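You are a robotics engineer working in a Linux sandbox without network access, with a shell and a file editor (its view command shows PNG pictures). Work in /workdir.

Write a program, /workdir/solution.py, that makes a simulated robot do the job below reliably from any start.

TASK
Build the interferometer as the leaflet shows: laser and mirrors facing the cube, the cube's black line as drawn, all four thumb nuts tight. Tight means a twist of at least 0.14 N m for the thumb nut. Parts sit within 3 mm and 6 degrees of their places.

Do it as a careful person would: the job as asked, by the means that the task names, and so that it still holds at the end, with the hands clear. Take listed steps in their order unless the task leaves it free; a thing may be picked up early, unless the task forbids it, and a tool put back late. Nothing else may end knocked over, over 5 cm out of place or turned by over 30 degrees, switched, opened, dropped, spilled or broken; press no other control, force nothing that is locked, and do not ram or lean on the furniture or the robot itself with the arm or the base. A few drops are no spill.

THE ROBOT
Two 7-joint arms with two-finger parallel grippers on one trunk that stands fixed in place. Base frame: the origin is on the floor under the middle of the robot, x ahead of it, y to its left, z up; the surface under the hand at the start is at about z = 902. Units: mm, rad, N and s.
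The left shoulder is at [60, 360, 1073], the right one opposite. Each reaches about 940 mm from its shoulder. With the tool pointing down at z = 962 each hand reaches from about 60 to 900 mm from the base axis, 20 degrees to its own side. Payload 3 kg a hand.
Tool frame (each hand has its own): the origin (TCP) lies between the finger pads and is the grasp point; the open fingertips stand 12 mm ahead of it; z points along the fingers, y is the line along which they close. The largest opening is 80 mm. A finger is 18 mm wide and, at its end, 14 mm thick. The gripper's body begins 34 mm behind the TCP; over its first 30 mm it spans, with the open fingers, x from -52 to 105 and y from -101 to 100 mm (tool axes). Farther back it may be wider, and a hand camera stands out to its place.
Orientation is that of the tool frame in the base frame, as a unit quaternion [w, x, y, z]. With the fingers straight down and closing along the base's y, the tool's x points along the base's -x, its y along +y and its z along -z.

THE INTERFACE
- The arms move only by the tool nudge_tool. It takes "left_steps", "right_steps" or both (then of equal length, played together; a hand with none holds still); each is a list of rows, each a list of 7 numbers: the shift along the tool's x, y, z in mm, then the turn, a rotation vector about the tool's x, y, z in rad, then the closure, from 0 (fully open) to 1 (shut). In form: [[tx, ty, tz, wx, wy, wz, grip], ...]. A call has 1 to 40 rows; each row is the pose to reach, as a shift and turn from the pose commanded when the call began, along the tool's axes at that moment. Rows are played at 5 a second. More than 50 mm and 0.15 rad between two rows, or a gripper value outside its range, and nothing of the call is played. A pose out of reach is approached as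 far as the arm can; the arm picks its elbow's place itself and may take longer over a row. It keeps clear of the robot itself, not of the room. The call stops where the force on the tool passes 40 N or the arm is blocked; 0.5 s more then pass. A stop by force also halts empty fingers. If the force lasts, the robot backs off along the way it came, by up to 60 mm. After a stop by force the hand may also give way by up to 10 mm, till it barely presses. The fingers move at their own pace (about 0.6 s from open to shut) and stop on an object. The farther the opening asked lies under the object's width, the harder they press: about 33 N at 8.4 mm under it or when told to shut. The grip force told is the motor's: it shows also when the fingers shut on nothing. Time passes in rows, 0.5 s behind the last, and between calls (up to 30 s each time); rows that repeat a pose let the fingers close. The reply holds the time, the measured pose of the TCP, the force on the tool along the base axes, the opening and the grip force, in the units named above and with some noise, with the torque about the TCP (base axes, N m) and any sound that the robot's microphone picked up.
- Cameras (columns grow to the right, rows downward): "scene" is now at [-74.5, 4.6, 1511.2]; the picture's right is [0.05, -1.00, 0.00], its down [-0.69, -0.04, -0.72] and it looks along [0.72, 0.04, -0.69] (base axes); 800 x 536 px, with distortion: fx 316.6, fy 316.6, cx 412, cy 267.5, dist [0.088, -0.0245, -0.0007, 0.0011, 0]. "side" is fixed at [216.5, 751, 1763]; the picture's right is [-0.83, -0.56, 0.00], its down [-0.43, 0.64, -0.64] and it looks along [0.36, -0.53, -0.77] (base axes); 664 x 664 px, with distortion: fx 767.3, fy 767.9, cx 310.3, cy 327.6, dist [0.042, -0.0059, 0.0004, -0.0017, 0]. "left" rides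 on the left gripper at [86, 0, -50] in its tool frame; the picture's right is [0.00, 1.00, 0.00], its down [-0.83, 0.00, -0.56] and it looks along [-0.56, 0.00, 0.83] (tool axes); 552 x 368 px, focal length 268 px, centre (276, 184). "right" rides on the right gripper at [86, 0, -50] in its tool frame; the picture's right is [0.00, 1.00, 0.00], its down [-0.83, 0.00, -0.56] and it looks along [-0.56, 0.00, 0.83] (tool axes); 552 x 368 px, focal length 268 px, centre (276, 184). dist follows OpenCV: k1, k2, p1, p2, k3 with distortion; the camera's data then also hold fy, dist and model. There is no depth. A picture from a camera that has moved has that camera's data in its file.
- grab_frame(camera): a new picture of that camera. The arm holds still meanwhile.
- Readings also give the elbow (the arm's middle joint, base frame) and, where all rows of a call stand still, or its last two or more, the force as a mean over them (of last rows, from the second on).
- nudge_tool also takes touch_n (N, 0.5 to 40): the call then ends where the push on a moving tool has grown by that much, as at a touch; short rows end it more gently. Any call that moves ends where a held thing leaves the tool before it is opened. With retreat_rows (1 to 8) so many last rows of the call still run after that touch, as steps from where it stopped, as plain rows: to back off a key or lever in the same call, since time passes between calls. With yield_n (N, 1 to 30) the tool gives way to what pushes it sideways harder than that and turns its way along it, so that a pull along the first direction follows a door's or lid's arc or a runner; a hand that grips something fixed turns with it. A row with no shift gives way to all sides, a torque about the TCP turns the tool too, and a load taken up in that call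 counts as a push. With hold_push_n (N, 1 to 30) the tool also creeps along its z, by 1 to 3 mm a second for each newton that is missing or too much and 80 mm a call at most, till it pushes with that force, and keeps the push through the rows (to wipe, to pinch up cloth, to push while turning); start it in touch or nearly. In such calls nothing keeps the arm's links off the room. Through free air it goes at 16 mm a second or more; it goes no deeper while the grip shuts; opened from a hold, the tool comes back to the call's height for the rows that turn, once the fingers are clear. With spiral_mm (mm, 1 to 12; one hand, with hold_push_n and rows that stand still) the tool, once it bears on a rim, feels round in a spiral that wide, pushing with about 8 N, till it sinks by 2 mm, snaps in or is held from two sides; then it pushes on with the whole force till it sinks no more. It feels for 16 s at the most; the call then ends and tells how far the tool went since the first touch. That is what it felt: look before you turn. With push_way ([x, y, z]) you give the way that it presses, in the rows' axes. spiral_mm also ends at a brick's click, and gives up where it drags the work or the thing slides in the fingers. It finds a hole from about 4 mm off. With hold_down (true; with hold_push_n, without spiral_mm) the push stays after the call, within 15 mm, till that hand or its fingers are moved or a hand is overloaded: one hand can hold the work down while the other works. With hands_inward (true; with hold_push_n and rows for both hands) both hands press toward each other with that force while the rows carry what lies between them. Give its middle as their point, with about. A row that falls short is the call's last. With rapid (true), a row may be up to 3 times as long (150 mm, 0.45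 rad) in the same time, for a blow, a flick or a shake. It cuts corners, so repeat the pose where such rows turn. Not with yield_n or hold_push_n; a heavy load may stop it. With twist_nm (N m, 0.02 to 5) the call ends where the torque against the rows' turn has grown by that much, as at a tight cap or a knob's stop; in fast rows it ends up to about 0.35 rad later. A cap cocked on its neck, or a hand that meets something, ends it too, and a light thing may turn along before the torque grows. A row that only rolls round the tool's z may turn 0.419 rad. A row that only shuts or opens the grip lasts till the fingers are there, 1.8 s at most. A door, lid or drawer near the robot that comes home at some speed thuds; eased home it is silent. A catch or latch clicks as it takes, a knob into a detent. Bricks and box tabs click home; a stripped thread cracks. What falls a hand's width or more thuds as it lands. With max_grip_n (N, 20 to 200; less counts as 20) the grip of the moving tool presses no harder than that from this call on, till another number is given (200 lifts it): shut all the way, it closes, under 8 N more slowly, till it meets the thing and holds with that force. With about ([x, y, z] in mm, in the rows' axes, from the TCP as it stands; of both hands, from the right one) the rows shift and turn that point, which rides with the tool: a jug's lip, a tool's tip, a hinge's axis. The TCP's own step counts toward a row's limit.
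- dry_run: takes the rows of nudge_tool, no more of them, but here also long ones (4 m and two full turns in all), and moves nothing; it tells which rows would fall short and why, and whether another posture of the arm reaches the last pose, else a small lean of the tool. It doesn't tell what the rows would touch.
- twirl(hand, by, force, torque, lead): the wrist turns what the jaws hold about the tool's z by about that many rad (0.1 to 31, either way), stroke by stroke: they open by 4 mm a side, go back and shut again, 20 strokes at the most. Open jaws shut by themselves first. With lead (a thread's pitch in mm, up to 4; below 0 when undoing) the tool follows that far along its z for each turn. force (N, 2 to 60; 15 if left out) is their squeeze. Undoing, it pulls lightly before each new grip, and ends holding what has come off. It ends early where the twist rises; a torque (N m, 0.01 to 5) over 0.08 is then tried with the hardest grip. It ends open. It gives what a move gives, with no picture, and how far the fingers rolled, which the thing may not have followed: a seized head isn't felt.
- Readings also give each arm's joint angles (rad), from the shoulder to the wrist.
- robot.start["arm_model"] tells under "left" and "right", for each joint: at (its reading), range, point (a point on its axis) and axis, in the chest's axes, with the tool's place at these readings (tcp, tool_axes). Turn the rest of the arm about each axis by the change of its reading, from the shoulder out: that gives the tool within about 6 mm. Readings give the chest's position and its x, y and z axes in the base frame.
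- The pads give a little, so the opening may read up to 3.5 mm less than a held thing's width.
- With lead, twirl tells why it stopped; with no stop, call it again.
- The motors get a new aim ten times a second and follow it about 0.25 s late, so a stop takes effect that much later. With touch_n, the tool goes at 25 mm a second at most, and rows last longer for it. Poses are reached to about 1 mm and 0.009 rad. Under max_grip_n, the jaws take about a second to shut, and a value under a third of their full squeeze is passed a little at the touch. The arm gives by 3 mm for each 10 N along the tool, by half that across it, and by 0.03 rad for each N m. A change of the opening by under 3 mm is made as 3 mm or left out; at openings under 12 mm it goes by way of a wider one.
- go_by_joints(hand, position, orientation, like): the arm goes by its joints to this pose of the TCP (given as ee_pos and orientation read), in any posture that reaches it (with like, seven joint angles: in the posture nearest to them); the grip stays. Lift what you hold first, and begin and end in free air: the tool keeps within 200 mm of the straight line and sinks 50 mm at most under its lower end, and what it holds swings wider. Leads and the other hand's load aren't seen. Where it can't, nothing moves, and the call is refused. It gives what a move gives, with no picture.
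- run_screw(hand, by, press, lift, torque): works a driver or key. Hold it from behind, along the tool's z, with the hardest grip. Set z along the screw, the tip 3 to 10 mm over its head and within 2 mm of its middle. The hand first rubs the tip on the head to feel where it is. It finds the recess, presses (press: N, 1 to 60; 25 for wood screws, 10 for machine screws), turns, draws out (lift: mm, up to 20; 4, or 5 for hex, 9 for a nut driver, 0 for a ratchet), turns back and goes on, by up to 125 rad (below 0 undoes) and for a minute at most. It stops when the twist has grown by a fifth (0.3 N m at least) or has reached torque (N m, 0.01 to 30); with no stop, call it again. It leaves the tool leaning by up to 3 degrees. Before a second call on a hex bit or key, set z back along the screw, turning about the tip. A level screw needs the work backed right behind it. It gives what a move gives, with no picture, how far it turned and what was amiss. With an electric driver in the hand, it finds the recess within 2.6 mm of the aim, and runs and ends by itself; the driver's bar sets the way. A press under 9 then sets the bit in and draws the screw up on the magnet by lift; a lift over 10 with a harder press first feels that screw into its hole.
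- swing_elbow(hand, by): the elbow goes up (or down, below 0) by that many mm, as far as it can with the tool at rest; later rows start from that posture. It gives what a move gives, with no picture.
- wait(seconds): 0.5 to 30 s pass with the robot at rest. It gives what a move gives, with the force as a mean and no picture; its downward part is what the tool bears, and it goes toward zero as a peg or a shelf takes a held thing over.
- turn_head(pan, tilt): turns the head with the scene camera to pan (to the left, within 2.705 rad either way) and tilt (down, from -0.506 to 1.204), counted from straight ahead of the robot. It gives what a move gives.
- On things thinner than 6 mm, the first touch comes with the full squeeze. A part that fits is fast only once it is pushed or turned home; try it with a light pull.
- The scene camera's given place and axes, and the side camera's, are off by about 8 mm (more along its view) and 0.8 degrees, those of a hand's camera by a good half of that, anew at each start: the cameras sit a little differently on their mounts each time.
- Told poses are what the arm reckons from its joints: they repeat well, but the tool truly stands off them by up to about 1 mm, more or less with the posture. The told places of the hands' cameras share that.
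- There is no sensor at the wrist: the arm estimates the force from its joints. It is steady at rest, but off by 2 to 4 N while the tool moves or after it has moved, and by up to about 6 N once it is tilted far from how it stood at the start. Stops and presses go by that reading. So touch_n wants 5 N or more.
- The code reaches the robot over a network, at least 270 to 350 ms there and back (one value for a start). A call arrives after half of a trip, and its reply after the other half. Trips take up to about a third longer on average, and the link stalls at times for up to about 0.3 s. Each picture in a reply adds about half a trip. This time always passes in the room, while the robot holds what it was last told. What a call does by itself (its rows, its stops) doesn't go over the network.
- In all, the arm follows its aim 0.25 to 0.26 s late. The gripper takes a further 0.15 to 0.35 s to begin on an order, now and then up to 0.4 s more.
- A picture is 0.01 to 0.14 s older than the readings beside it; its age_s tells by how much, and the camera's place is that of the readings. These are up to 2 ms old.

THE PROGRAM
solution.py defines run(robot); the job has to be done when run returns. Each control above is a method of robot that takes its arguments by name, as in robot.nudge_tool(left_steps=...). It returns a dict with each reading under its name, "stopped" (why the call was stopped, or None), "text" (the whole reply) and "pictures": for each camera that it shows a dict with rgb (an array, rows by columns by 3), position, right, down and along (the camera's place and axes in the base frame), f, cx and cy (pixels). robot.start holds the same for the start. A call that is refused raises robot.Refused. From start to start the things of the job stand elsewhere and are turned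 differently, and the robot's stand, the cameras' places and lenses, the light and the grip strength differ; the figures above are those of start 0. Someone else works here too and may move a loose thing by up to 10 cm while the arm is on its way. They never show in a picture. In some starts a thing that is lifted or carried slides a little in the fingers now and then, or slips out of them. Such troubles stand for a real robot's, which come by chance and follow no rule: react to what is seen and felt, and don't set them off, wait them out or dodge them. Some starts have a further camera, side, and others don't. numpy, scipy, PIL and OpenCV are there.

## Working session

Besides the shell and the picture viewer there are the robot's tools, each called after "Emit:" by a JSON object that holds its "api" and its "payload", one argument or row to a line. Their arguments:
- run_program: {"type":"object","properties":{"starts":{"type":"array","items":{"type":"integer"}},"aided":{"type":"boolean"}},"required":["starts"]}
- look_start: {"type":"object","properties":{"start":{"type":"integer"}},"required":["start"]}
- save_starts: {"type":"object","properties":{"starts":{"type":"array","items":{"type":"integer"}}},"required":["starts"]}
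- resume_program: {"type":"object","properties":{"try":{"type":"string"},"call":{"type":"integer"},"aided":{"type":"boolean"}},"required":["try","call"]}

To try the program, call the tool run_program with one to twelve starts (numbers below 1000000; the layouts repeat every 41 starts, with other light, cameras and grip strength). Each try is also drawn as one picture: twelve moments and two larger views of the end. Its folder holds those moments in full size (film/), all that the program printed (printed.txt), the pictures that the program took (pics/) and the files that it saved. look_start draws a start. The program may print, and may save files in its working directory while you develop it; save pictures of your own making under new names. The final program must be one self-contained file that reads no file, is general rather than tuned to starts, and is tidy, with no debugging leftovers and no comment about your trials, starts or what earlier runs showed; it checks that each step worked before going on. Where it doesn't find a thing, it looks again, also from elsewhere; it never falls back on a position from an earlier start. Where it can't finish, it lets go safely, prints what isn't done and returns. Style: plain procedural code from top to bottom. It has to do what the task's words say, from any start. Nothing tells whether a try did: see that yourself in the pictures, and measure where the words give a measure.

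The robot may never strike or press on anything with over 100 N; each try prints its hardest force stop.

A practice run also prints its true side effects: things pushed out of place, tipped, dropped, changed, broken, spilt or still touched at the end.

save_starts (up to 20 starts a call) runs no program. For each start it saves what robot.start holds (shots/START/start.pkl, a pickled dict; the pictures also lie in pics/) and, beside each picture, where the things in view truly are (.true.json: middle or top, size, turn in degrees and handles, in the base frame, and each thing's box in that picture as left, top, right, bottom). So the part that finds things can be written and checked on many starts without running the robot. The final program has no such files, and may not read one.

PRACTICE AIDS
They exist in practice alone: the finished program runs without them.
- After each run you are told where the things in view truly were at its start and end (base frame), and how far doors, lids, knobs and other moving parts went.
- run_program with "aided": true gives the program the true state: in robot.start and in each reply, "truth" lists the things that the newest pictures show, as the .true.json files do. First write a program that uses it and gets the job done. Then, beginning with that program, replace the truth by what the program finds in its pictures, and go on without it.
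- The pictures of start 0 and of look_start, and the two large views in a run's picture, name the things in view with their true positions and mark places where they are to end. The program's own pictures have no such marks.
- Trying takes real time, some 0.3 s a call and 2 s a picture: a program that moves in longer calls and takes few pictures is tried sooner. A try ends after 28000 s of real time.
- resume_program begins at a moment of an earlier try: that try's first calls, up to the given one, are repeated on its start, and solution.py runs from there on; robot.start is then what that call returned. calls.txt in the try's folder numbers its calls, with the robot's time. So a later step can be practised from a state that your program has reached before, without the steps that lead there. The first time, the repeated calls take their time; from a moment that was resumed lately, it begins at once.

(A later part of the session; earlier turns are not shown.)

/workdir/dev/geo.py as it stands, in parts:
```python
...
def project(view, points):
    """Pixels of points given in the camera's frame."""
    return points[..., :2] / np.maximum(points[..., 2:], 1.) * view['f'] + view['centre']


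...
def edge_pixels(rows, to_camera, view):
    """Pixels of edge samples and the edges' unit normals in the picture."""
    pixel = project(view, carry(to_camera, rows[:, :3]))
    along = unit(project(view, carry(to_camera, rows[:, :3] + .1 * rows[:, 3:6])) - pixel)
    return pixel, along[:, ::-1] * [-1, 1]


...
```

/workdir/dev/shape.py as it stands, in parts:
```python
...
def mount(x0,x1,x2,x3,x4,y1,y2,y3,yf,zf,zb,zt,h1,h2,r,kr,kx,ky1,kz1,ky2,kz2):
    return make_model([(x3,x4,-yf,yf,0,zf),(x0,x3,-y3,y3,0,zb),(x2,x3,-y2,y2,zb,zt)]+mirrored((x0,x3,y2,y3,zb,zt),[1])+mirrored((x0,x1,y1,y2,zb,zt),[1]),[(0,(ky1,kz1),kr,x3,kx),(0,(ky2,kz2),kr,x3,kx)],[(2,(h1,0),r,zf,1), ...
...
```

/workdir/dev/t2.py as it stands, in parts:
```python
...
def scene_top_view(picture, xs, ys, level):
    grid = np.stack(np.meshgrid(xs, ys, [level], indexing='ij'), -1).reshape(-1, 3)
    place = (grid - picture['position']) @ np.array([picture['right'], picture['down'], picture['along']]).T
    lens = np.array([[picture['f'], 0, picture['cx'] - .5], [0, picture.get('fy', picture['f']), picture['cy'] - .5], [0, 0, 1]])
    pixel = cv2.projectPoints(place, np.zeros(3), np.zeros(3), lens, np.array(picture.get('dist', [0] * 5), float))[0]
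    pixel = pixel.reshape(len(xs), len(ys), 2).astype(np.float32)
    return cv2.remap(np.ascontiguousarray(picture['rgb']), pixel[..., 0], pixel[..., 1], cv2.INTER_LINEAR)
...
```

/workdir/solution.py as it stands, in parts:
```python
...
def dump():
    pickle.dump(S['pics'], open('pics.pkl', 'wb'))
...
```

View /workdir/v/a.png

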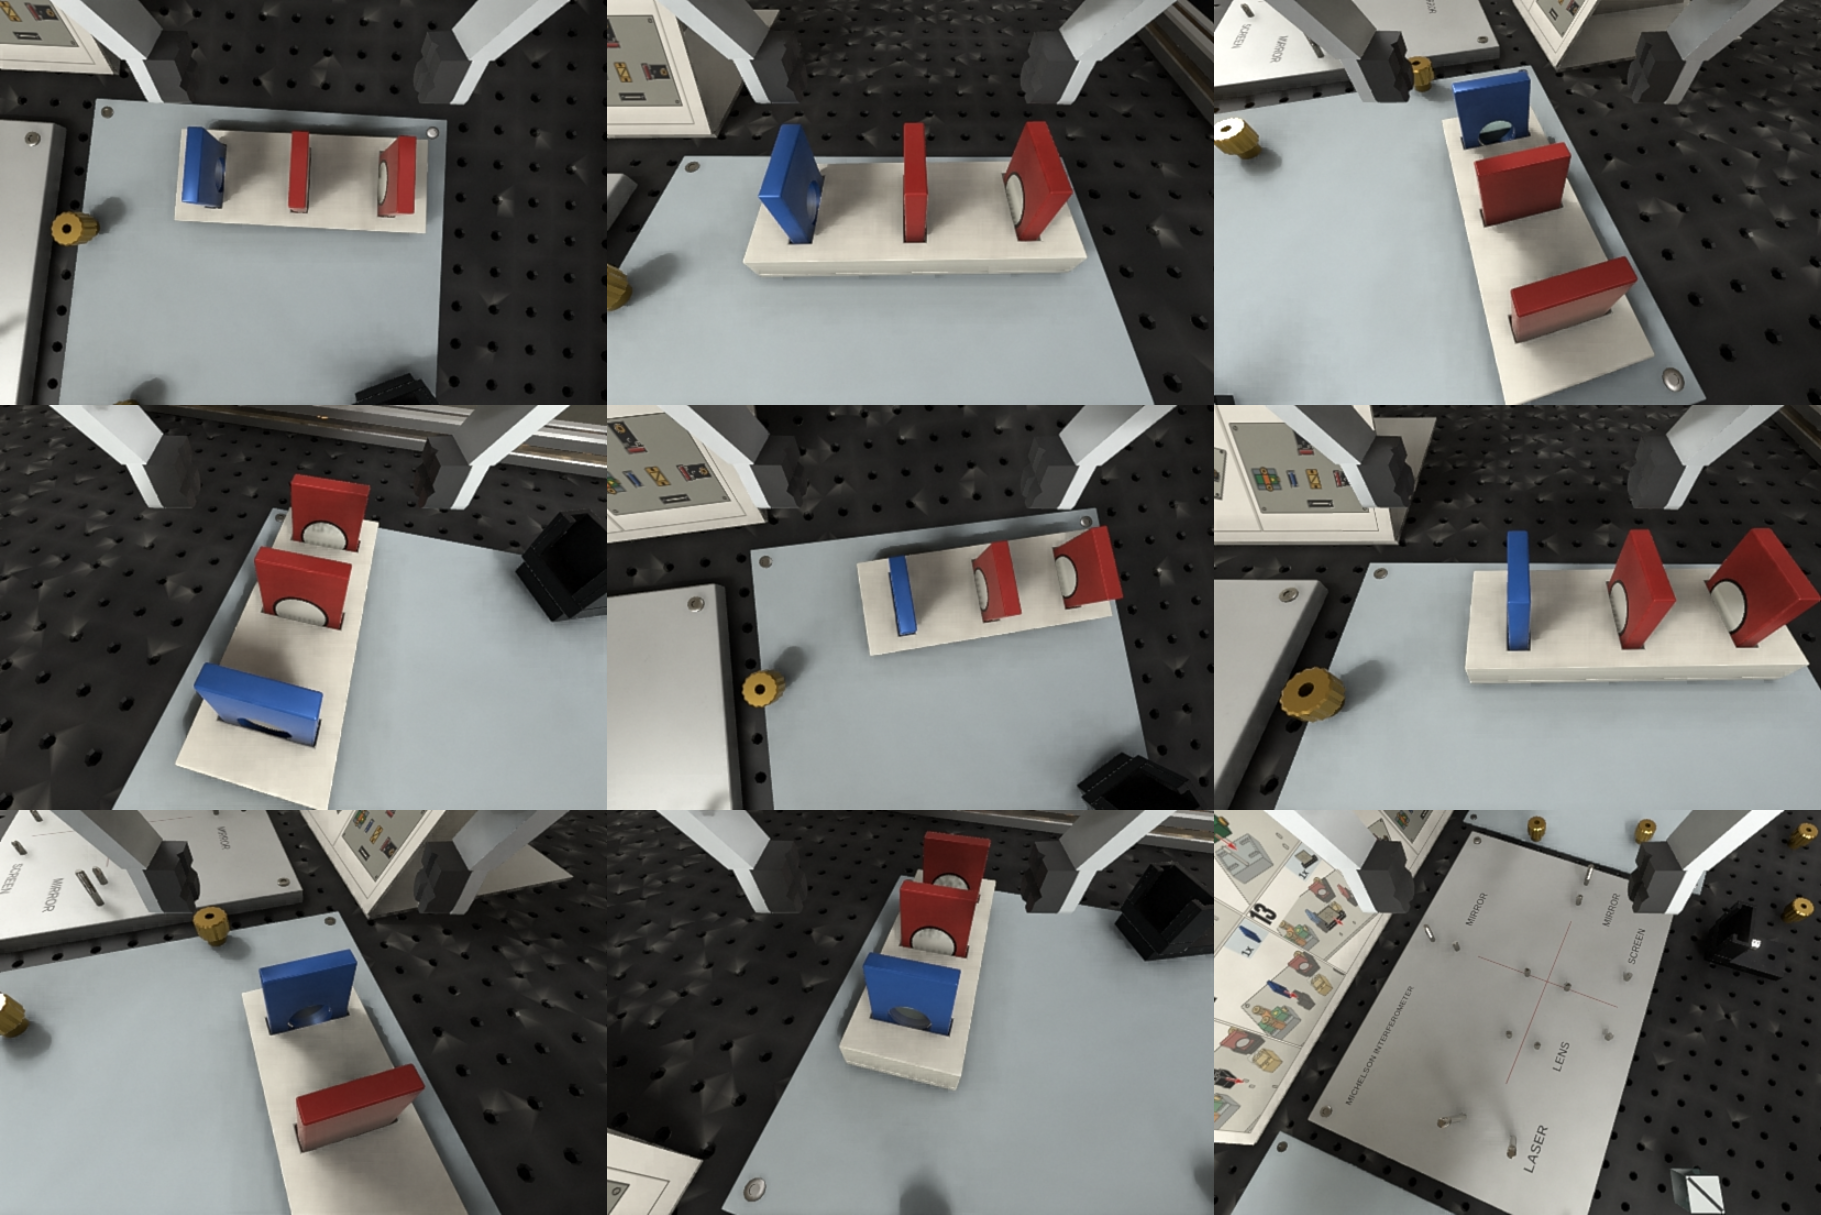

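```bash
mkdir -p /workdir/src; cd /workdir/src
cat > p1.py <<'E'
"""Build a Michelson interferometer on its base plate with two arms and their hand cameras.

Every part has a small solid model. Fitting the models' edges to pictures calibrates the cameras, finds the parts,
measures how a part sits in the fingers and checks each finished step. Units: mm, rad, N.
"""
import itertools

import cv2
import numpy as np
from scipy.spatial import ConvexHull
from scipy.spatial.transform import Rotation

inv = np.linalg.inv
norm = np.linalg.norm
EYE = np.eye(3)
UP = EYE[2]
HANDS = ('left', 'right')
world = {}


# Frames

def frame(rotation=EYE, origin=(0, 0, 0)):
    out = np.eye(4)
    out[:3, :3] = rotation
    out[:3, 3] = origin
    return out


def turn(vector):
    return cv2.Rodrigues(np.array(vector, float))[0]


def upright(x, y, z, yaw=0.):
    return frame(turn([0, 0, yaw]), (x, y, z))


def raised(pose, height):
    return upright(0, 0, height) @ pose


def twist_to_frame(twist):
    return frame(turn(twist[3:]), twist[:3])


def frame_to_twist(pose):
    return np.r_[pose[:3, 3], Rotation.from_matrix(pose[:3, :3]).as_rotvec()]


def carry(pose, points):
    return np.asarray(points, float) @ pose[:3, :3].T + pose[:3, 3]


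def yaw_of(pose):
    return np.arctan2(pose[1, 0] - pose[0, 1], pose[0, 0] + pose[1, 1])


def wrap(angle, period=2 * np.pi):
    return (angle + period / 2) % period - period / 2


def unit(vectors):
    return vectors / np.maximum(norm(vectors, axis=-1, keepdims=True), 1e-9)


def dot(a, b):
    return (a * b).sum(-1, keepdims=True)


def swing(start, end):
    """The smallest rotation vector that takes one direction into another."""
    axis = np.cross(start, end)
    return (unit(axis) if norm(axis) > 1e-6 else EYE[0]) * np.arctan2(norm(axis), np.dot(start, end))


def grid(*axes):
    return np.stack(np.meshgrid(*axes, indexing='ij'), -1).astype(float)


# Solid models

def mirrored(box, axes):
    """A box (x0, x1, y0, y1, z0, z1) together with its mirror images along the given axes."""
    boxes = [list(box)]
    for axis in axes:
        boxes += [b[:2 * axis] + [-b[2 * axis + 1], -b[2 * axis]] + b[2 * axis + 2:] for b in boxes]
    return boxes


def inside(model, points, margin=0.):
    boxes = model['boxes']
    hit = ((points[:, None] > boxes[:, :, 0] - margin) & (points[:, None] < boxes[:, :, 1] + margin)).all(2).any(1)
    for axis, centre, radius, low, high in model['rods']:
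        across = norm(np.delete(points, axis, 1) - centre, axis=1)
        hit |= (across < radius + margin) & (points[:, axis] > low - margin) & (points[:, axis] < high + margin)
    return hit


def circle(axis, centre, radius, level, count):
    """Points, tangents and outward directions round a circle."""
    angles = (np.arange(count) + .5) * 2 * np.pi / count
    first, second = np.delete(EYE, axis, 0)
    radial = np.outer(np.cos(angles), first) + np.outer(np.sin(angles), second)
    middle = np.insert(np.array(centre, float), axis, level)
    return middle + radius * radial, np.cross(EYE[axis], radial), radial


CONVEX, CONCAVE, FLAT, OUTLINE, LINE = range(5)


def make_model(boxes=(), rods=(), holes=(), marks=(), spacing=2., **more):
    """A body made of boxes and rods, with samples of its edges, hole rims and printed marks.

    A rod is (axis, centre, radius, low, high), a hole (axis, centre, radius, level, side) and a mark
    (start, end, face normal, type). An edge sample holds place, direction, the normals of two faces and its type.
    """
    model = dict(boxes=np.array(boxes, float).reshape(-1, 3, 2), rods=list(rods), **more)
    rows = []
    for box, axis, i, j in itertools.product(model['boxes'], range(3), (0, 1), (0, 1)):
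        a, b = [k for k in range(3) if k != axis]
        count = max(1, round((box[axis, 1] - box[axis, 0]) / spacing))
        points = np.empty((count, 3))
        points[:, axis] = box[axis, 0] + (np.arange(count) + .5) / count * (box[axis, 1] - box[axis, 0])
        points[:, a], points[:, b] = box[a, i], box[b, j]
        n1, n2 = EYE[a] * (2 * i - 1), EYE[b] * (2 * j - 1)
        beside1, beside2, across = [inside(model, points + .2 * way) for way in (n1 - n2, n2 - n1, n1 + n2)]
        for keep, m1, m2, sort in ((~beside1 & ~beside2 & ~across, n1, n2, CONVEX),
                                   (beside1 & ~beside2 & across, -n1, n2, CONCAVE),
                                   (~beside1 & beside2 & across, n1, -n2, CONCAVE)):
            rows += [np.r_[point, EYE[axis], m1, m2, sort] for point in points[keep]]
    model['pieces'] = [grid(*box).reshape(-1, 3) for box in model['boxes']]
    for axis, centre, radius, low, high in model['rods']:
        model['pieces'].append(np.vstack([circle(axis, centre, radius, level, 24)[0] for level in (low, high)]))
        for level, side in ((low, -1), (high, 1)):
            for point, way, out in zip(*circle(axis, centre, radius, level, max(10, round(8 * radius / spacing)))):
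                if not inside(model, (point + .2 * (out + side * EYE[axis]))[None])[0]:
                    rows.append(np.r_[point, way, out, side * EYE[axis], CONVEX])
    for axis, centre, radius, level, side in holes:
        for point, way, _ in zip(*circle(axis, centre, radius, level, max(14, round(8 * radius / spacing)))):
            rows.append(np.r_[point, way, side * EYE[axis], side * EYE[axis], FLAT])
    for start, end, normal, sort in marks:
        along = np.subtract(end, start)
        count = max(1, round(norm(along) / spacing))
        rows += [np.r_[start + along * (k + .5) / count, unit(along), normal, normal, sort] for k in range(count)]
    model['edges'] = np.array(rows).reshape(-1, 13)
    model['corners'] = np.vstack(model['pieces'])
    model['middle'] = (model['corners'].min(0) + model['corners'].max(0)) / 2
    model['radius'] = norm(model['corners'] - model['middle'], axis=1).max()
    return model


def blocked(model, points, eye):
    """Which of the points the model hides from the eye (all in the model's frame)."""
    rays = eye - points
    rays = np.where(abs(rays) < 1e-9, 1e-9, rays)
    spans = (model['boxes'][None] - points[:, None, :, None]) / rays[:, None, :, None]
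    enter, leave = spans.min(3).max(2), spans.max(3).min(2)
    hit = ((enter < leave) & (leave > 0) & (enter < 1)).any(1)
    for axis, centre, radius, low, high in model['rods']:
        offset, way = np.delete(points, axis, 1) - centre, np.delete(rays, axis, 1)
        a, b = (way ** 2).sum(1), (offset * way).sum(1)
        root = np.sqrt(np.maximum(b * b - a * ((offset ** 2).sum(1) - radius ** 2), 0))
        ends = (np.array([low, high]) - points[:, axis, None]) / rays[:, axis, None]
        enter, leave = np.maximum((-b - root) / a, ends.min(1)), np.minimum((-b + root) / a, ends.max(1))
        hit |= (enter < leave) & (leave > 0) & (enter < 1)
    return hit


E
cat > p2.py <<'E'
# The kit. Each part's origin is the middle of its underside. 'turns' is its symmetry about z.
# A grip is (closing axis, width, places for the middle of the pads).

def through(places, top, radius=3.5):
    return [(2, place, radius, level, side) for place in places for level, side in ((0, -1), (top, 1))]


def places(xs, ys, zs):
    return grid(xs, ys, zs).reshape(-1, 3)


def make_cell(colour, turns, optic_sides):
    return make_model(
        [(-4.4, 4.4, -19.9, 19.9, 0, 53.9)], holes=[(0, (0, 20), 13.5, 4.4 * side, side) for side in optic_sides],
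        colour=colour, turns=turns, grips=[(0, 9, places([0], [-10, 0, 10], [44, 48])), (1, 40, places([0], [0], [27, 38, 44]))])


TRIANGLE = [(14, -8.3, 28), (14, 8.3, 28), (28.4, 0, 28)]
MODELS = {
    'cell mount': make_model(
        [(-20, 37.4, -19.8, 19.8, 0, 10), (-37.5, -20, -23.8, 23.8, 0, 19.7), (-23.9, -20, -20.6, 20.6, 19.7, 45)]
        + mirrored((-37.5, -20, 20.6, 23.8, 19.7, 45), [1]) + mirrored((-37.5, -34, 15.4, 20.6, 19.7, 45), [1]),
        [(0, (-13.9, 37), 4.8, -20, -11), (0, (13.8, 25), 4.8, -20, -11)], through([(-4.4, 0), (23.6, 0)], 10),
        colour='black', turns=1, grips=[(1, 48, places([-28.5], [0], [22, 29, 36])), (1, 40, places([2, 14], [0], [11]))]),
    'lens holder': make_model(
        [(-11.8, 11.8, -23.85, 23.85, 0, 20)] + mirrored((-8.85, 8.85, 20.6, 23.85, 20, 45), [1])
        + mirrored((5.1, 8.85, 15.3, 20.6, 20, 45), [0, 1]), holes=through([(0, -14), (0, 14)], 20),
        colour='black', turns=2, grips=[(1, 48, places([0], [0], [16, 24, 32, 39])), (0, 24, places([0], [-10, 0, 10], [14]))]),
    'prism table': make_model(
        [(-16.4, 16.4, -27, 27, 0, 27.3)] + mirrored((13.5, 16.3, -16.3, 16.3, 27.3, 32), [0])
        + mirrored((-13.5, 13.5, 13.5, 16.3, 27.3, 32), [1]), holes=through([(0, -21), (0, 21)], 27.3),
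        colour='brass', turns=2,
        grips=[(0, 33, places([0], [-18, -9, 0, 9, 18], [16, 22, 28])), (1, 54, places([-9, 0, 9], [0], [15, 22]))]),
    'splitter cube': make_model(
        [(-12.5, 12.5, -12.5, 12.5, 0, 25)],
        marks=[((-11 + side, -11 - side, 25), (11 + side, 11 - side, 25), UP, FLAT) for side in (-1.05, 1.05)],
        colour='white', turns=2, grips=[(axis, 25, places([0], [0], [13, 17, 20])) for axis in (0, 1)]),
    'viewing screen': make_model(
        [(-40, 40, -12, 12, 0, 11.5), (-26, 26, -2, 2, 11.5, 68)], holes=through([(-32.5, 0), (32.5, 0)], 11.5),
        colour='white', turns=2, grips=[(1, 4, places([-14, 0, 14], [0], [50, 58])), (0, 52, places([0], [0], [42, 56])),
                                        (1, 24, places([-30, 30], [0], [11]))]),
    'laser riser': make_model(
        [(-35.9, 35.9, -29.5, 29.5, 0, 26.1)] + mirrored((33, 35.9, -17.5, 17.5, 26.1, 31), [0])
        + mirrored((14.3, 33, 14.75, 17.5, 26.1, 31), [0, 1]), holes=through([(0, -23.5), (0, 23.5)], 26.1),
        colour='slate', turns=2, grips=[(1, 59, places([-27, -20, -10, 0, 10, 20, 27], [0], [14, 21]))]),
    'laser head': make_model(
        [(-31.8, 31.8, -13.7, 13.7, 0, 28)], [(0, (0, 14), 6.8, 31.8, 39.5)],
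        marks=[(TRIANGLE[k - 1], TRIANGLE[k], UP, FLAT) for k in range(3)], colour='green', turns=1,
        grips=[(1, 28, places([-24, -19, 0, 19, 24], [0], [14, 19, 23])), (2, 28, places([-19, 0, 19], [0], [14]))]),
    'clamp bridge': make_model(
        [(-8.8, 8.8, -30.9, 30.9, 28.5, 36)] + mirrored((-8.8, 8.8, 15.8, 30.9, 0, 28.5), [1]),
        holes=through([(0, -23.5), (0, 23.5)], 36), colour='orange', turns=2,
        grips=[(1, 62, places([0], [0], [18, 24, 29])), (0, 18, places([0], [-23, 23], [18, 28]))]),
    'thumb nut': make_model(
        rods=[(2, (0, 0), 6.5, 0, 9), (2, (0, 0), 10.6, 9, 21)], holes=through([(0, 0)], 21, 3), spacing=1.5,
        colour='brass', turns=24, grips=[(1, 22, places([0], [0], [14, 17]))]),
    'mirror cell': make_cell('red', 1, [-1]),
    'lens cell': make_cell('blue', 2, [-1, 1]),
}
RACK = make_model([(-80, 80, -30, 30, 0, 20)], spacing=4.)
RACK_SLOTS = [('lens cell', -55), ('mirror cell', 0), ('mirror cell', 55)]

# The bench in the plate's frame, whose origin is the red cross on its top face.
PLATE_AREA = (-100, 150, -150, 200)
MAT_AREAS = [(-125, 175, 220, 480), (-125, 175, -430, -170)]
WORK_AREA = (-390, 400, -540, 590)
TABLE_LEVEL, MAT_LEVEL = -12., -10.
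PINS = [(21, 0), (-21, 0), (14, 65), (-14, 65), (-73, 32.5), (-73, -32.5), (99.4, 0), (0, -99.4)]
STUDS = [((127.4, 0), 25), ((0, -127.4), 25), ((23.5, 147), 78), ((-23.5, 147), 78)]
PLATE_CORNERS = [(-99.5, -149.5, 0), (149.7, -149.5, 0), (149.7, 199.7, 0), (-99.5, 199.7, 0)]
PLATE = make_model(
    rods=[(2, pin, 3, 0, 8) for pin in PINS] + [(2, stud, 2.8, 0, top) for stud, top in STUDS], spacing=4.,
    marks=[(PLATE_CORNERS[k - 1], PLATE_CORNERS[k], turn([0, 0, k * np.pi / 2]) @ [1, 0, .2], FLAT) for k in range(4)]
    + [((-70, 0, 0), (73, 0, 0), UP, LINE), ((0, -73, 0), (0, 105, 0), UP, LINE)])
PLATE['edges'] = PLATE['edges'][PLATE['edges'][:, 12] != CONVEX]
LEAFLET = make_model([(0, 4, -190, 245, 0, 290)], spacing=100.)
LEAFLET_PLACE = frame(turn([0, .5, 0]), (196, 0, TABLE_LEVEL))

QUARTER = np.pi / 2
STEPS = [
    ('cell mount', upright(103.8, 0, 0)),
    ('cell mount', upright(0, -103.8, 0, -QUARTER)),
    ('thumb nut', upright(127.4, 0, 10)),
    ('thumb nut', upright(0, -127.4, 10)),
    ('mirror cell', upright(74.9, 0, 20)),
    ('mirror cell', upright(0, -74.9, 20, -QUARTER)),
    ('prism table', upright(0, 0, 0, QUARTER)),
    ('splitter cube', upright(0, 0, 27.3, QUARTER)),
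    ('laser riser', upright(0, 147, 0, QUARTER)),
    ('laser head', upright(0, 147, 26.1, -QUARTER)),
    ('clamp bridge', upright(0, 147, 26.1, QUARTER)),
    ('thumb nut', upright(23.5, 147, 62.1)),
    ('thumb nut', upright(-23.5, 147, 62.1)),
    ('lens holder', upright(0, 65, 0, QUARTER)),
    ('lens cell', upright(0, 65, 20, QUARTER)),
    ('viewing screen', upright(-73, 0, 0, QUARTER)),
]


E
cat > p3.py <<'E'
# Pictures and edge fitting

def finger_model(width):
    half = width / 2
    return make_model(mirrored((-10, 10, half - .5, half + 15, -12, 13), [1])
                      + mirrored((-12, 12, half + 5, half + 30, -34, -8), [1]), spacing=100.)


def told_camera(picture):
    axes = np.array([picture['right'], picture['down'], picture['along']]).T
    return frame(Rotation.from_matrix(axes).as_matrix(), picture['position'])


def make_view(picture, camera, screens=(), **more):
    """A picture without distortion, prepared for edge search. Screens are (model, pose) pairs that hide things."""
    rgb = np.ascontiguousarray(picture['rgb'])
    f, centre = picture['f'], np.array([picture['cx'], picture['cy']]) - .5
    if np.any(picture.get('dist', 0)):
        lens = np.array([[f, 0, centre[0]], [0, picture.get('fy', f), centre[1]], [0, 0, 1]])
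        plain = np.array([[f, 0, centre[0]], [0, f, centre[1]], [0, 0, 1]])
        rgb = cv2.undistort(rgb, lens, np.array(picture['dist'], float), None, plain)
    image = np.sqrt(rgb.astype(np.float32) + 8) * 9.24
    grey = image.mean(2, keepdims=True)
    return dict(rgb=rgb, image=grey + .7 * (image - grey), camera=camera, f=f, centre=centre, screens=list(screens), **more)


def project(view, points):
    """Pixels of points given in the camera's frame."""
    return points[..., :2] / np.maximum(points[..., 2:], 1.) * view['f'] + view['centre']


def sample(image, pixel, method=cv2.INTER_LINEAR):
    pixel = pixel.astype(np.float32)
    return cv2.remap(image, pixel[..., 0], pixel[..., 1], method, borderMode=cv2.BORDER_REPLICATE)


def in_picture(view, points):
    place = carry(inv(view['camera']), points)
    pixel = project(view, place)
    return (place[..., 2] > 20) & (pixel > 4).all(-1) & (pixel < np.array(view['rgb'].shape[1::-1]) - 5).all(-1)


def unhidden(view, points, others=()):
    """Which points of the room the view shows past its screens and other (model, pose) pairs."""
    shown = in_picture(view, points)
    eye = view['camera'][:3, 3]
    for model, pose in list(others) + view['screens']:
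        rays, middle = unit(points - eye), carry(pose, model['middle']) - eye
        near = shown & (norm(np.cross(rays, middle), axis=1) < model['radius'])
        if near.any():
            shown[near] = ~blocked(model, carry(inv(pose), points[near]), carry(inv(pose), eye))
    return shown


def visible_edges(model, pose, view, others=()):
    """The model's edge samples that the view shows."""
    eye = carry(inv(pose), view['camera'][:3, 3])
    rows = [model['edges']]
    for axis, centre, radius, low, high in model['rods']:
        offset = np.delete(eye, axis) - centre
        opening = np.arccos(min(radius / max(norm(offset), 1e-6), 1.))
        levels = np.arange(low + 1, high - .5, 2.)
        for angle in np.arctan2(offset[1], offset[0]) + np.array([-opening, opening]):
            radial = np.insert([np.cos(angle), np.sin(angle)], axis, 0)
            points = np.insert(np.array(centre, float), axis, 0) + radius * radial + np.outer(levels, EYE[axis])
            rows.append(np.c_[points, np.tile(np.r_[EYE[axis], radial, radial, OUTLINE], (len(levels), 1))])
    rows = np.vstack(rows)
    sight = unit(eye - rows[:, :3])
    face1, face2, sort = (sight * rows[:, 6:9]).sum(1), (sight * rows[:, 9:12]).sum(1), rows[:, 12]
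    keep = np.where(sort == CONVEX, np.maximum(face1, face2) > .05, (np.minimum(face1, face2) > .15) | (sort == OUTLINE))
    rows = rows[keep & (abs((sight * rows[:, 3:6]).sum(1)) < .96)]
    lifted = carry(pose, rows[:, :3] + .3 * (rows[:, 6:9] + rows[:, 9:12]))
    return rows[unhidden(view, lifted, [(model, pose)] + list(others))]


def edge_pixels(rows, to_camera, view):
    """Pixels of edge samples and the edges' unit normals in the picture."""
    pixel = project(view, carry(to_camera, rows[:, :3]))
    along = unit(project(view, carry(to_camera, rows[:, :3] + .1 * rows[:, 3:6])) - pixel)
    return pixel, along[:, ::-1] * [-1, 1]


def match_edges(view, pixel, normal, is_line, reach):
    """The best step of brightness or colour (or thin dark line) across each edge sample: offset and strength."""
    steps = np.arange(-reach - 2, reach + 2.1, .5)
    across = pixel[:, None] + steps[:, None] * normal[:, None]
    along = normal[:, None, ::-1] * [-1, 1]
    profile = np.mean([sample(view['image'], across + k * along, cv2.INTER_CUBIC) for k in range(-2, 3)], 0)
    step = norm(profile[:, 5:-1] + profile[:, 4:-2] - profile[:, 2:-4] - profile[:, 1:-5], axis=2) / 2
    dip = (profile[:, 6:] + profile[:, :-6] - 2 * profile[:, 3:-3])[..., 1:].mean(2)
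    response = np.where(is_line[:, None], dip, step)
    before, at, after = response[:, :-2], response[:, 1:-1], response[:, 2:]
    strength = np.where((at >= before) & (at > after), np.maximum(at, 0), 0)
    offset = steps[4:-4] + np.clip(.25 * (before - after) / np.minimum(before - 2 * at + after, -1e-6), -.5, .5)
    best = (np.sqrt(strength) * np.exp(-1.4 * (offset / reach) ** 2)).argmax(1)[:, None]
    return np.take_along_axis(offset, best, 1)[:, 0], np.take_along_axis(strength, best, 1)[:, 0]


def spread(shift, rise, tilt, spin):
    return np.array([shift, shift, rise, tilt, tilt, spin])


FIXED = spread(1e-3, 1e-3, 1e-5, 1e-5)
ARM_WOBBLE = spread(.4, .4, .0012, .0012)


def fit(bodies, views, reaches, others=(), wobble=ARM_WOBBLE, mount=FIXED):
    """Move bodies and cameras until the bodies' edges lie on the edges in the views.

    A body is (model, pose, pivot, spread): it may move about the pivot frame by about its spread. Each camera may
    move by the wobble, and all together on their mount. Reaches are the search widths in pixels, one a round.
    """
    count = len(bodies)
    stiffness = np.concatenate([body[3] for body in bodies] + [wobble] * len(views) + [mount]) ** -2.
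    state = np.zeros((count + len(views) + 1, 6))

    def current():
        return ([pivot @ twist_to_frame(x) @ inv(pivot) @ pose for (_, pose, pivot, _), x in zip(bodies, state)],
                [view['camera'] @ twist_to_frame(state[-1]) @ twist_to_frame(x) for view, x in zip(views, state[count:])])

    for reach in reaches:
        poses, cameras = current()
        matches = []
        for b, v in itertools.product(range(count), range(len(views))):
            rest = [(bodies[k][0], poses[k]) for k in range(count) if k != b] + list(others)
            rows = visible_edges(bodies[b][0], poses[b], dict(views[v], camera=cameras[v]), rest)
            if len(rows):
                pixel, normal = edge_pixels(rows, inv(cameras[v]) @ poses[b], views[v])
                offset, strength = match_edges(views[v], pixel, normal, rows[:, 12] == LINE, reach)
                matches.append((b, v, rows[:, :3], pixel + offset[:, None] * normal, normal, strength))
        for tolerance in max(reach / 4, .4) * np.array([2, 1.4, 1, 1]):
            matrix, vector = np.diag(stiffness), -stiffness * state.ravel()
            seen, matched = np.zeros(count), np.zeros(count)
            for b, v, points, goal, normal, strength in matches:
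                place = carry(inv(cameras[v]) @ poses[b], points)
                miss = ((goal - project(views[v], place)) * normal).sum(1)
                slope = np.c_[normal, -(normal * place[:, :2]).sum(1) / place[:, 2]] * views[v]['f'] / place[:, 2:]
                to_pivot = inv(bodies[b][2]) @ cameras[v]
                pull = slope @ to_pivot[:3, :3].T
                by_camera = -np.c_[slope, np.cross(place, slope)]
                jacobian = np.c_[pull, np.cross(carry(to_pivot, place) - state[b, :3], pull), by_camera, by_camera]
                weight = strength ** 2 / (strength ** 2 + 36) / (1 + (miss / tolerance) ** 2) ** 1.5 / (2 * tolerance) ** 2
                index = (6 * np.array([b, count + v, len(state) - 1])[:, None] + np.arange(6)).ravel()
                matrix[np.ix_(index, index)] += jacobian.T @ (jacobian * weight[:, None])
                vector[index] += jacobian.T @ (miss * weight)
                seen[b] += len(miss)
                matched[b] += (strength ** 2 / (strength ** 2 + 9) * (abs(miss) < .8)).sum()
            state += np.linalg.solve(matrix, vector).reshape(-1, 6)
            poses, cameras = current()
    return dict(poses=poses, cameras=cameras, mount=twist_to_frame(state[-1]), seen=seen, support=matched / np.maximum(seen, 20))


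def guess_plate(views, around, span):
    """Match the light plate, mats and leaflet against the dark table in a top view of the pictures."""
    step = 4.
    xs, ys = np.arange(-220 - span, 240 + span, step), np.arange(-500 - span, 550 + span, step)
    margin = int(span / step)
    local = grid(xs, ys, [0])[:, :, 0]
    pattern = np.zeros(local.shape[:2], np.float32)
    for x0, x1, y0, y1 in MAT_AREAS + [PLATE_AREA, (196, 300, -195, 240)]:
        pattern[(local[..., 0] > x0) & (local[..., 0] < x1) & (local[..., 1] > y0) & (local[..., 1] < y1)] = 1
    best = (0., around)
    for yaw in np.radians(np.arange(-9, 9.1, 1.5)):
        pose = around @ upright(0, 0, 0, yaw)
        points = carry(pose, local - 6 * UP)
        total, number = 0, 0
        for view in views:
            shown = in_picture(view, points)
            grey = sample(view['rgb'], project(view, carry(inv(view['camera']), points))).mean(2)
            total, number = total + shown * (np.minimum(grey / np.percentile(grey[shown], 80), 1) - .6), number + shown
        top = (total / np.maximum(number, 1)).astype(np.float32)
        score = cv2.matchTemplate(top, pattern[margin:-margin, margin:-margin], cv2.TM_CCOEFF_NORMED)
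        i, j = np.unravel_index(score.argmax(), score.shape)
        if score[i, j] > best[0]:
            best = (score[i, j], pose @ upright((i - margin) * step, (j - margin) * step, 0))
    return best


E
cat > p4.py <<'E'
# Moving the arms

DOWN = np.diag([-1., 1., -1.])


def command(name, **arguments):
    reply = getattr(world['robot'], name)(**arguments)
    world['reading'].update({key: value for key, value in reply.items() if key.startswith(HANDS)})
    return reply


def tool(hand):
    w, x, y, z = world['reading'][hand + '_orientation']
    return frame(Rotation.from_quat([x, y, z, w]).as_matrix(), world['reading'][hand + '_ee_pos'])


def opening(hand):
    return world['reading'][hand + '_width']


def posture(hand, poses):
    """For tool poses: the last joint's angle from the middle of its range, and the room left to the arm's limits."""
    shoulder, middle, half_range = world['arms'][hand]
    along = poses[..., :3, 2]
    flange = poses[..., :3, 3] - 207 * along - shoulder
    forearm = unit(flange)
    for _ in range(3):
        side = unit(forearm - along * dot(forearm, along))
        wrist = flange - 88 * side
        span = norm(wrist, axis=-1, keepdims=True)
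        out = wrist / span
        dip = .21 + np.arccos(np.clip((393 ** 2 + span ** 2 - 327 ** 2) / (2 * 393 * span), -1, 1))
        forearm = out * np.cos(dip) - unit(UP - out * out[..., 2:]) * np.sin(dip)
    roll = wrap(np.arctan2(-dot(side, poses[..., :3, 1]), -dot(side, poses[..., :3, 0])) - middle)
    bend = np.arccos(np.clip(dot(forearm, along), -1, 1))
    room = np.min([712 - span, span - 240, 100 * (half_range - .2 - abs(roll)), 100 * (bend - .3)], 0)
    return roll[..., 0], room[..., 0]


def tilt_and_yaw(pose):
    tilt = swing(-UP, pose[:3, 2])
    return tilt, yaw_of(turn(-tilt) @ pose[:3, :3] @ DOWN)


def tool_pose(place, yaw, tilt=(0, 0, 0)):
    return frame(turn(tilt) @ turn([0, 0, yaw]) @ DOWN, place)


def path(hand, start, goal, stride=35.):
    """Poses along the straight way to the goal, turning the way round that the wrist allows."""
    (tilt0, yaw0), (tilt1, yaw1) = tilt_and_yaw(start), tilt_and_yaw(goal)
    shift = goal[:3, 3] - start[:3, 3]
    for spin in sorted(wrap(yaw1 - yaw0) + np.array([0, -2, 2]) * np.pi, key=abs):
        count = int(max(norm(shift) / stride, (abs(spin) + norm(tilt1 - tilt0)) / .125)) + 1
        poses = np.array([tool_pose(start[:3, 3] + k * shift, yaw0 + k * spin, tilt0 + k * (tilt1 - tilt0))
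                          for k in np.linspace(0, 1, count + 1)])
        if abs(np.diff(posture(hand, poses)[0])).max() < 2:
            break
    return poses[1:]


def play(hand, poses, **options):
    """Send poses to the arm. Returns why it stopped early, or None."""
    for first in range(0, len(poses), 20):
        base = inv(tool(hand))
        rows = [frame_to_twist(base @ pose).tolist() + [world['closure'][hand]] for pose in poses[first:first + 20]]
        stopped = command('nudge_tool', **{hand + '_steps': rows}, **options)['stopped']
        if stopped:
            return stopped
    return None


def move(hand, goal, stride=35.):
    stopped = play(hand, path(hand, tool(hand), goal, stride))
    miss = frame_to_twist(inv(goal) @ tool(hand))
    if stopped or norm(miss[:3]) > 12 or norm(miss[3:]) > .08:
        raise RuntimeError(f'the {hand} hand did not arrive ({stopped})')


def set_jaws(hand, width):
    world['closure'][hand] = float(np.clip(1 - width / 80, 0, 1))
    command('nudge_tool', **{hand + '_steps': [[0., 0., 0., 0., 0., 0., world['closure'][hand]]]})


def snapshot(hand):
    picture = command('grab_frame', camera=hand)['pictures'][hand]
    pose = tool(hand)
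    screens = [(finger_model(opening(hand)), pose), (LEAFLET, world['plate'] @ LEAFLET_PLACE)]
    return make_view(picture, pose @ world['mount'][hand], screens, hand=hand, tool=pose)


def viewpoint(hand, target, distance, yaw, pitch):
    """The tool pose that puts the target in the middle of the hand camera's picture."""
    pose = frame(turn([0, 0, yaw]) @ turn([0, -pitch, 0]) @ DOWN)
    pose[:3, 3] = target - carry(pose @ world['mount'][hand], [0, -.1 * distance, distance])
    return pose


def azimuth(hand, point):
    way = point - world['arms'][hand][0]
    return np.arctan2(way[1], way[0])


def side_of(hand):
    return 1 if hand == 'left' else -1


def parking(hand):
    place = carry(world['plate'], [-130, 25 + 450 * side_of(hand), 310])
    return tool_pose(place, azimuth(hand, place))


E
cat > tail_collect.py <<'E'
def run(robot):
    import pickle
    start = robot.start
    world.update(robot=robot, reading=dict(start), closure={h: 0. for h in HANDS}, arms={}, mount={})
    for hand in HANDS:
        arm = start['arm_model'][hand]
        low, high = arm['range'][6]
        world['arms'][hand] = (np.add(start['chest position'], arm['point'][0]), (low + high) / 2, (high - low) / 2)
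        world['mount'][hand] = inv(tool(hand)) @ told_camera(start['pictures'][hand])
    picture = start['pictures']['scene']
    score, world['plate'] = guess_plate([make_view(picture, told_camera(picture))], upright(620, 0, 912), 260)
    out = dict(guess=world['plate'], mount=dict(world['mount']), views=[], truth=start.get('truth'))
    def keep(v, tag):
        out['views'].append(dict(tag=tag, hand=v['hand'], tool=v['tool'], png=cv2.imencode('.png', v['rgb'])[1], q=world['reading'][v['hand'] + '_joint angles'], est=posture(v['hand'], v['tool'])))
    for hand in HANDS: move(hand, parking(hand))
    out['scene'] = robot.grab_frame(camera='scene')['pictures']['scene']
    for hand in HANDS:
        s = side_of(hand)
        for (x, y), dist, yaw, pitch in (((10, 25), 330, 0, -.4), ((10, 25), 280, -1.1, -.2), ((20, 25), 290, .8, -.1), ((0, 0), 210, -.4, .15), ((-10, 40), 200, -1.7, -.4)):
            t = carry(world['plate'], [x, y, 0])
            p = viewpoint(hand, t, dist, azimuth(hand, t) + s * yaw, pitch)
            try: move(hand, p); keep(snapshot(hand), 'cal')
            except RuntimeError as e: print(e, posture(hand, p), p[:3, 3])
        for x, y in ((-210, 130), (-210, 400), (-30, 430), (-10, 260), (170, 290), (170, 450)):
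            t = carry(world['plate'], [x, 25 + s * y, 0])
            for pitch in np.arange(-.3, .8, .1):
                p = viewpoint(hand, t, 290, azimuth(hand, t) * .5, pitch)
                if posture(hand, p)[1] > 5: break
            else: print('no view', x, y); continue
            try: move(hand, p); keep(snapshot(hand), 'survey')
            except RuntimeError as e: print(e, posture(hand, p), p[:3, 3])
        move(hand, parking(hand))
    pickle.dump(out, open('data.pkl', 'wb'))
E
cat > /workdir/dev/build.sh <<'E'
#!/bin/bash
cd /workdir/src; cat p[0-9]*.py > /workdir/dev/core.py; cat /workdir/dev/core.py "$@" > /workdir/solution.py
E
chmod +x /workdir/dev/build.sh; /workdir/dev/build.sh tail_collect.py; cd /workdir; cat > dev/t3.py <<'E'
import sys; sys.path.insert(0,'dev')
from core import *
import pickle
G=pickle.load(open('dev/guess.pkl','rb'))
for s in range(30):
    st=pickle.load(open(f'shots/{s}/start.pkl','rb')); p=st['pictures']['scene']
    sc,X=guess_plate([make_view(p,told_camera(p))],upright(620,0,912),260)
    print(s,round(float(sc),2),np.round(X[:2,3]),np.round(X[:2,3]-G[s][:2,3]),round(np.degrees(yaw_of(X)),1),end=' | ')
E
time python dev/t3.py
```

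```text
0 0.8 [568. -28.] [2. 0.] 0.0 | 1 0.86 [652. -92.] [-8. -2.] 0.0 | 2 0.85 [592. -12.] [-4.  2.] 0.0 | 3 0.76 [672. 128.] [-10.  -2.] 0.0 | 4 0.83 [642. -89.] [-6. -1.] -1.5 | 5 0.89 [696. -44.] [-6.  0.] 0.0 | 6 0.83 [588. -44.] [-10.  -2.] 0.0 | 7 0.82 [688.  28.] [-6.  2.] 0.0 | 8 0.78 [624. -36.] [0. 4.] 0.0 | 9 0.85 [588. -44.] [-4.  0.] 0.0 | 10 0.85 [575. -31.] [-5. -1.] -1.5 | 11 0.84 [592.  12.] [-4.  0.] 0.0 | 12 0.78 [ 560. -148.] [0. 2.] 0.0 | 13 0.85 [572.  56.] [-6.  0.] 0.0 | 14 0.8 [704. -88.] [-10.  -2.] 0.0 | 15 0.85 [583. -51.] [-3. -1.] -1.5 | 16 0.84 [676. -84.] [-4.  0.] 0.0 | 17 0.86 [576.  72.] [-4.  0.] 0.0 | 18 0.85 [688. -36.] [-4.  2.] 0.0 | 19 0.81 [576.  76.] [2. 2.] 0.0 | 20 0.82 [648. -48.] [-2. -4.] 0.0 | 21 0.84 [572.  56.] [-4. -2.] 0.0 | 22 0.79 [632.  16.] [-2.  2.] 0.0 | 23 0.78 [625.  20.] [-5.  4.] -1.5 | 24 0.83 [640. -96.] [-4.  0.] 0.0 | 25 0.82 [576.  28.] [0. 4.] 0.0 | 26 0.84 [636. -84.] [-4.  0.] 0.0 | 27 0.82 [672.  84.] [-2.  2.] 0.0 | 28 0.89 [688.  12.] [-6.  0.] 0.0 | 29 0.85 [624. 120.] [-6.  0.] 0.0 | 
real	0m8.345s
user	0m8.147s
sys	0m0.360s
```

Emit:
{"api": "run_program", "payload": {
  "starts": [1,2]
}}

```text
start 1: the program ran to its end; ended at 89 s after 49 calls; force stops 0; side effects: none; picture: runs/008_start1/film.png
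truly, at the start (base frame, mm): cell mount middle [348.0, -391.0, 922.0], turned -115.0 degrees; cell mount middle [850.0, -517.0, 922.0], turned 13.0 degrees; mirror cell middle [741.0, -359.0, 933.0], turned -86.0 degrees; mirror cell middle [745.0, -414.0, 933.0], turned -86.0 degrees; lens cell middle [737.0, -305.0, 933.0], turned -86.0 degrees; lens holder middle [500.0, 113.0, 922.0], turned 12.0 degrees; prism table middle [677.0, 185.0, 918.0], turned 108.0 degrees; splitter cube middle [814.0, 350.0, 914.0], turned 88.0 degrees; viewing screen middle [833.0, 431.0, 934.0], turned 137.0 degrees; laser riser middle [614.0, 290.0, 917.0], turned -82.0 degrees; laser head middle [865.0, 221.0, 914.0], turned 54.0 degrees; clamp bridge middle [739.0, 281.0, 920.0], turned 37.0 degrees; thumb nut middle [471.0, -201.0, 910.0], turned 80.0 degrees; thumb nut middle [575.0, -426.0, 912.0], turned 170.0 degrees; thumb nut middle [424.0, -165.0, 910.0], turned -9.0 degrees; thumb nut middle [741.0, -556.0, 910.0], turned -131.0 degrees
truly, at the end (base frame, mm): cell mount middle [348.0, -391.0, 922.0], turned -115.0 degrees; cell mount middle [850.0, -517.0, 922.0], turned 13.0 degrees; mirror cell middle [741.0, -359.0, 933.0], turned -86.0 degrees; mirror cell middle [745.0, -414.0, 933.0], turned -86.0 degrees; lens cell middle [737.0, -305.0, 933.0], turned -86.0 degrees; lens holder middle [500.0, 113.0, 922.0], turned 12.0 degrees; prism table middle [677.0, 185.0, 918.0], turned 108.0 degrees; splitter cube middle [814.0, 350.0, 914.0], turned 88.0 degrees; viewing screen middle [833.0, 431.0, 934.0], turned 137.0 degrees; laser riser middle [614.0, 290.0, 917.0], turned -82.0 degrees; laser head middle [865.0, 221.0, 914.0], turned 54.0 degrees; clamp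 bridge middle [739.0, 281.0, 920.0], turned 37.0 degrees; thumb nut middle [471.0, -201.0, 910.0], turned 80.0 degrees; thumb nut middle [575.0, -426.0, 912.0], turned 170.0 degrees; thumb nut middle [424.0, -165.0, 910.0], turned -9.0 degrees; thumb nut middle [741.0, -556.0, 910.0], turned -131.0 degrees
the left hand did not arrive (None) (array(0.78663888), array(-114.32282894)) [ 683.41806948  -83.31582618 1161.91174958]
the right hand did not arrive (None) (array(0.78520215), array(-52.38327334)) [ 687.40861829  -54.48178532 1161.29051488]

start 2: the program ran to its end; ended at 94 s after 49 calls; force stops 0; side effects: none; picture: runs/008_start2/film.png
truly, at the start (base frame, mm): cell mount middle [704.0, -484.0, 924.0], turned 162.0 degrees; cell mount middle [405.0, -184.0, 922.0], turned 94.0 degrees; mirror cell middle [710.0, -337.0, 933.0], turned -90.0 degrees; mirror cell middle [710.0, -392.0, 933.0], turned -90.0 degrees; lens cell middle [710.0, -282.0, 933.0], turned -90.0 degrees; lens holder middle [435.0, 78.0, 922.0], turned 45.0 degrees; prism table middle [423.0, -63.0, 916.0], turned 64.0 degrees; splitter cube middle [601.0, 224.0, 915.0], turned -136.0 degrees; viewing screen middle [512.0, 279.0, 936.0], turned 84.0 degrees; laser riser middle [379.0, 276.0, 915.0], turned -163.0 degrees; laser head middle [844.0, 359.0, 914.0], turned -42.0 degrees; clamp bridge middle [636.0, 288.0, 920.0], turned -40.0 degrees; thumb nut middle [804.0, -416.0, 910.0], turned -78.0 degrees; thumb nut middle [593.0, -239.0, 912.0], turned -98.0 degrees; thumb nut middle [511.0, -319.0, 912.0], turned -31.0 degrees; thumb nut middle [467.0, -184.0, 911.0], turned -13.0 degrees
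truly, at the end (base frame, mm): cell mount middle [704.0, -484.0, 924.0], turned 162.0 degrees; cell mount middle [405.0, -184.0, 922.0], turned 94.0 degrees; mirror cell middle [710.0, -337.0, 933.0], turned -90.0 degrees; mirror cell middle [710.0, -392.0, 933.0], turned -90.0 degrees; lens cell middle [710.0, -282.0, 933.0], turned -90.0 degrees; lens holder middle [435.0, 78.0, 922.0], turned 45.0 degrees; prism table middle [423.0, -63.0, 916.0], turned 64.0 degrees; splitter cube middle [601.0, 224.0, 915.0], turned -136.0 degrees; viewing screen middle [512.0, 279.0, 936.0], turned 84.0 degrees; laser riser middle [379.0, 276.0, 915.0], turned -163.0 degrees; laser head middle [844.0, 359.0, 914.0], turned -42.0 degrees; clamp bridge middle [636.0, 288.0, 920.0], turned -40.0 degrees; thumb nut middle [804.0, -416.0, 910.0], turned -78.0 degrees; thumb nut middle [593.0, -239.0, 912.0], turned -98.0 degrees; thumb nut middle [511.0, -319.0, 912.0], turned -31.0 degrees; thumb nut middle [467.0, -184.0, 911.0], turned -13.0 degrees
the left hand did not arrive (None) (array(0.78475476), array(-27.13574997)) [ 6.24055597e+02 -6.31448944e-01  1.16231954e+03]
the right hand did not arrive (None) (array(0.78644227), array(-41.21446237)) [ 624.99668883   27.9968335  1161.48444154]
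```

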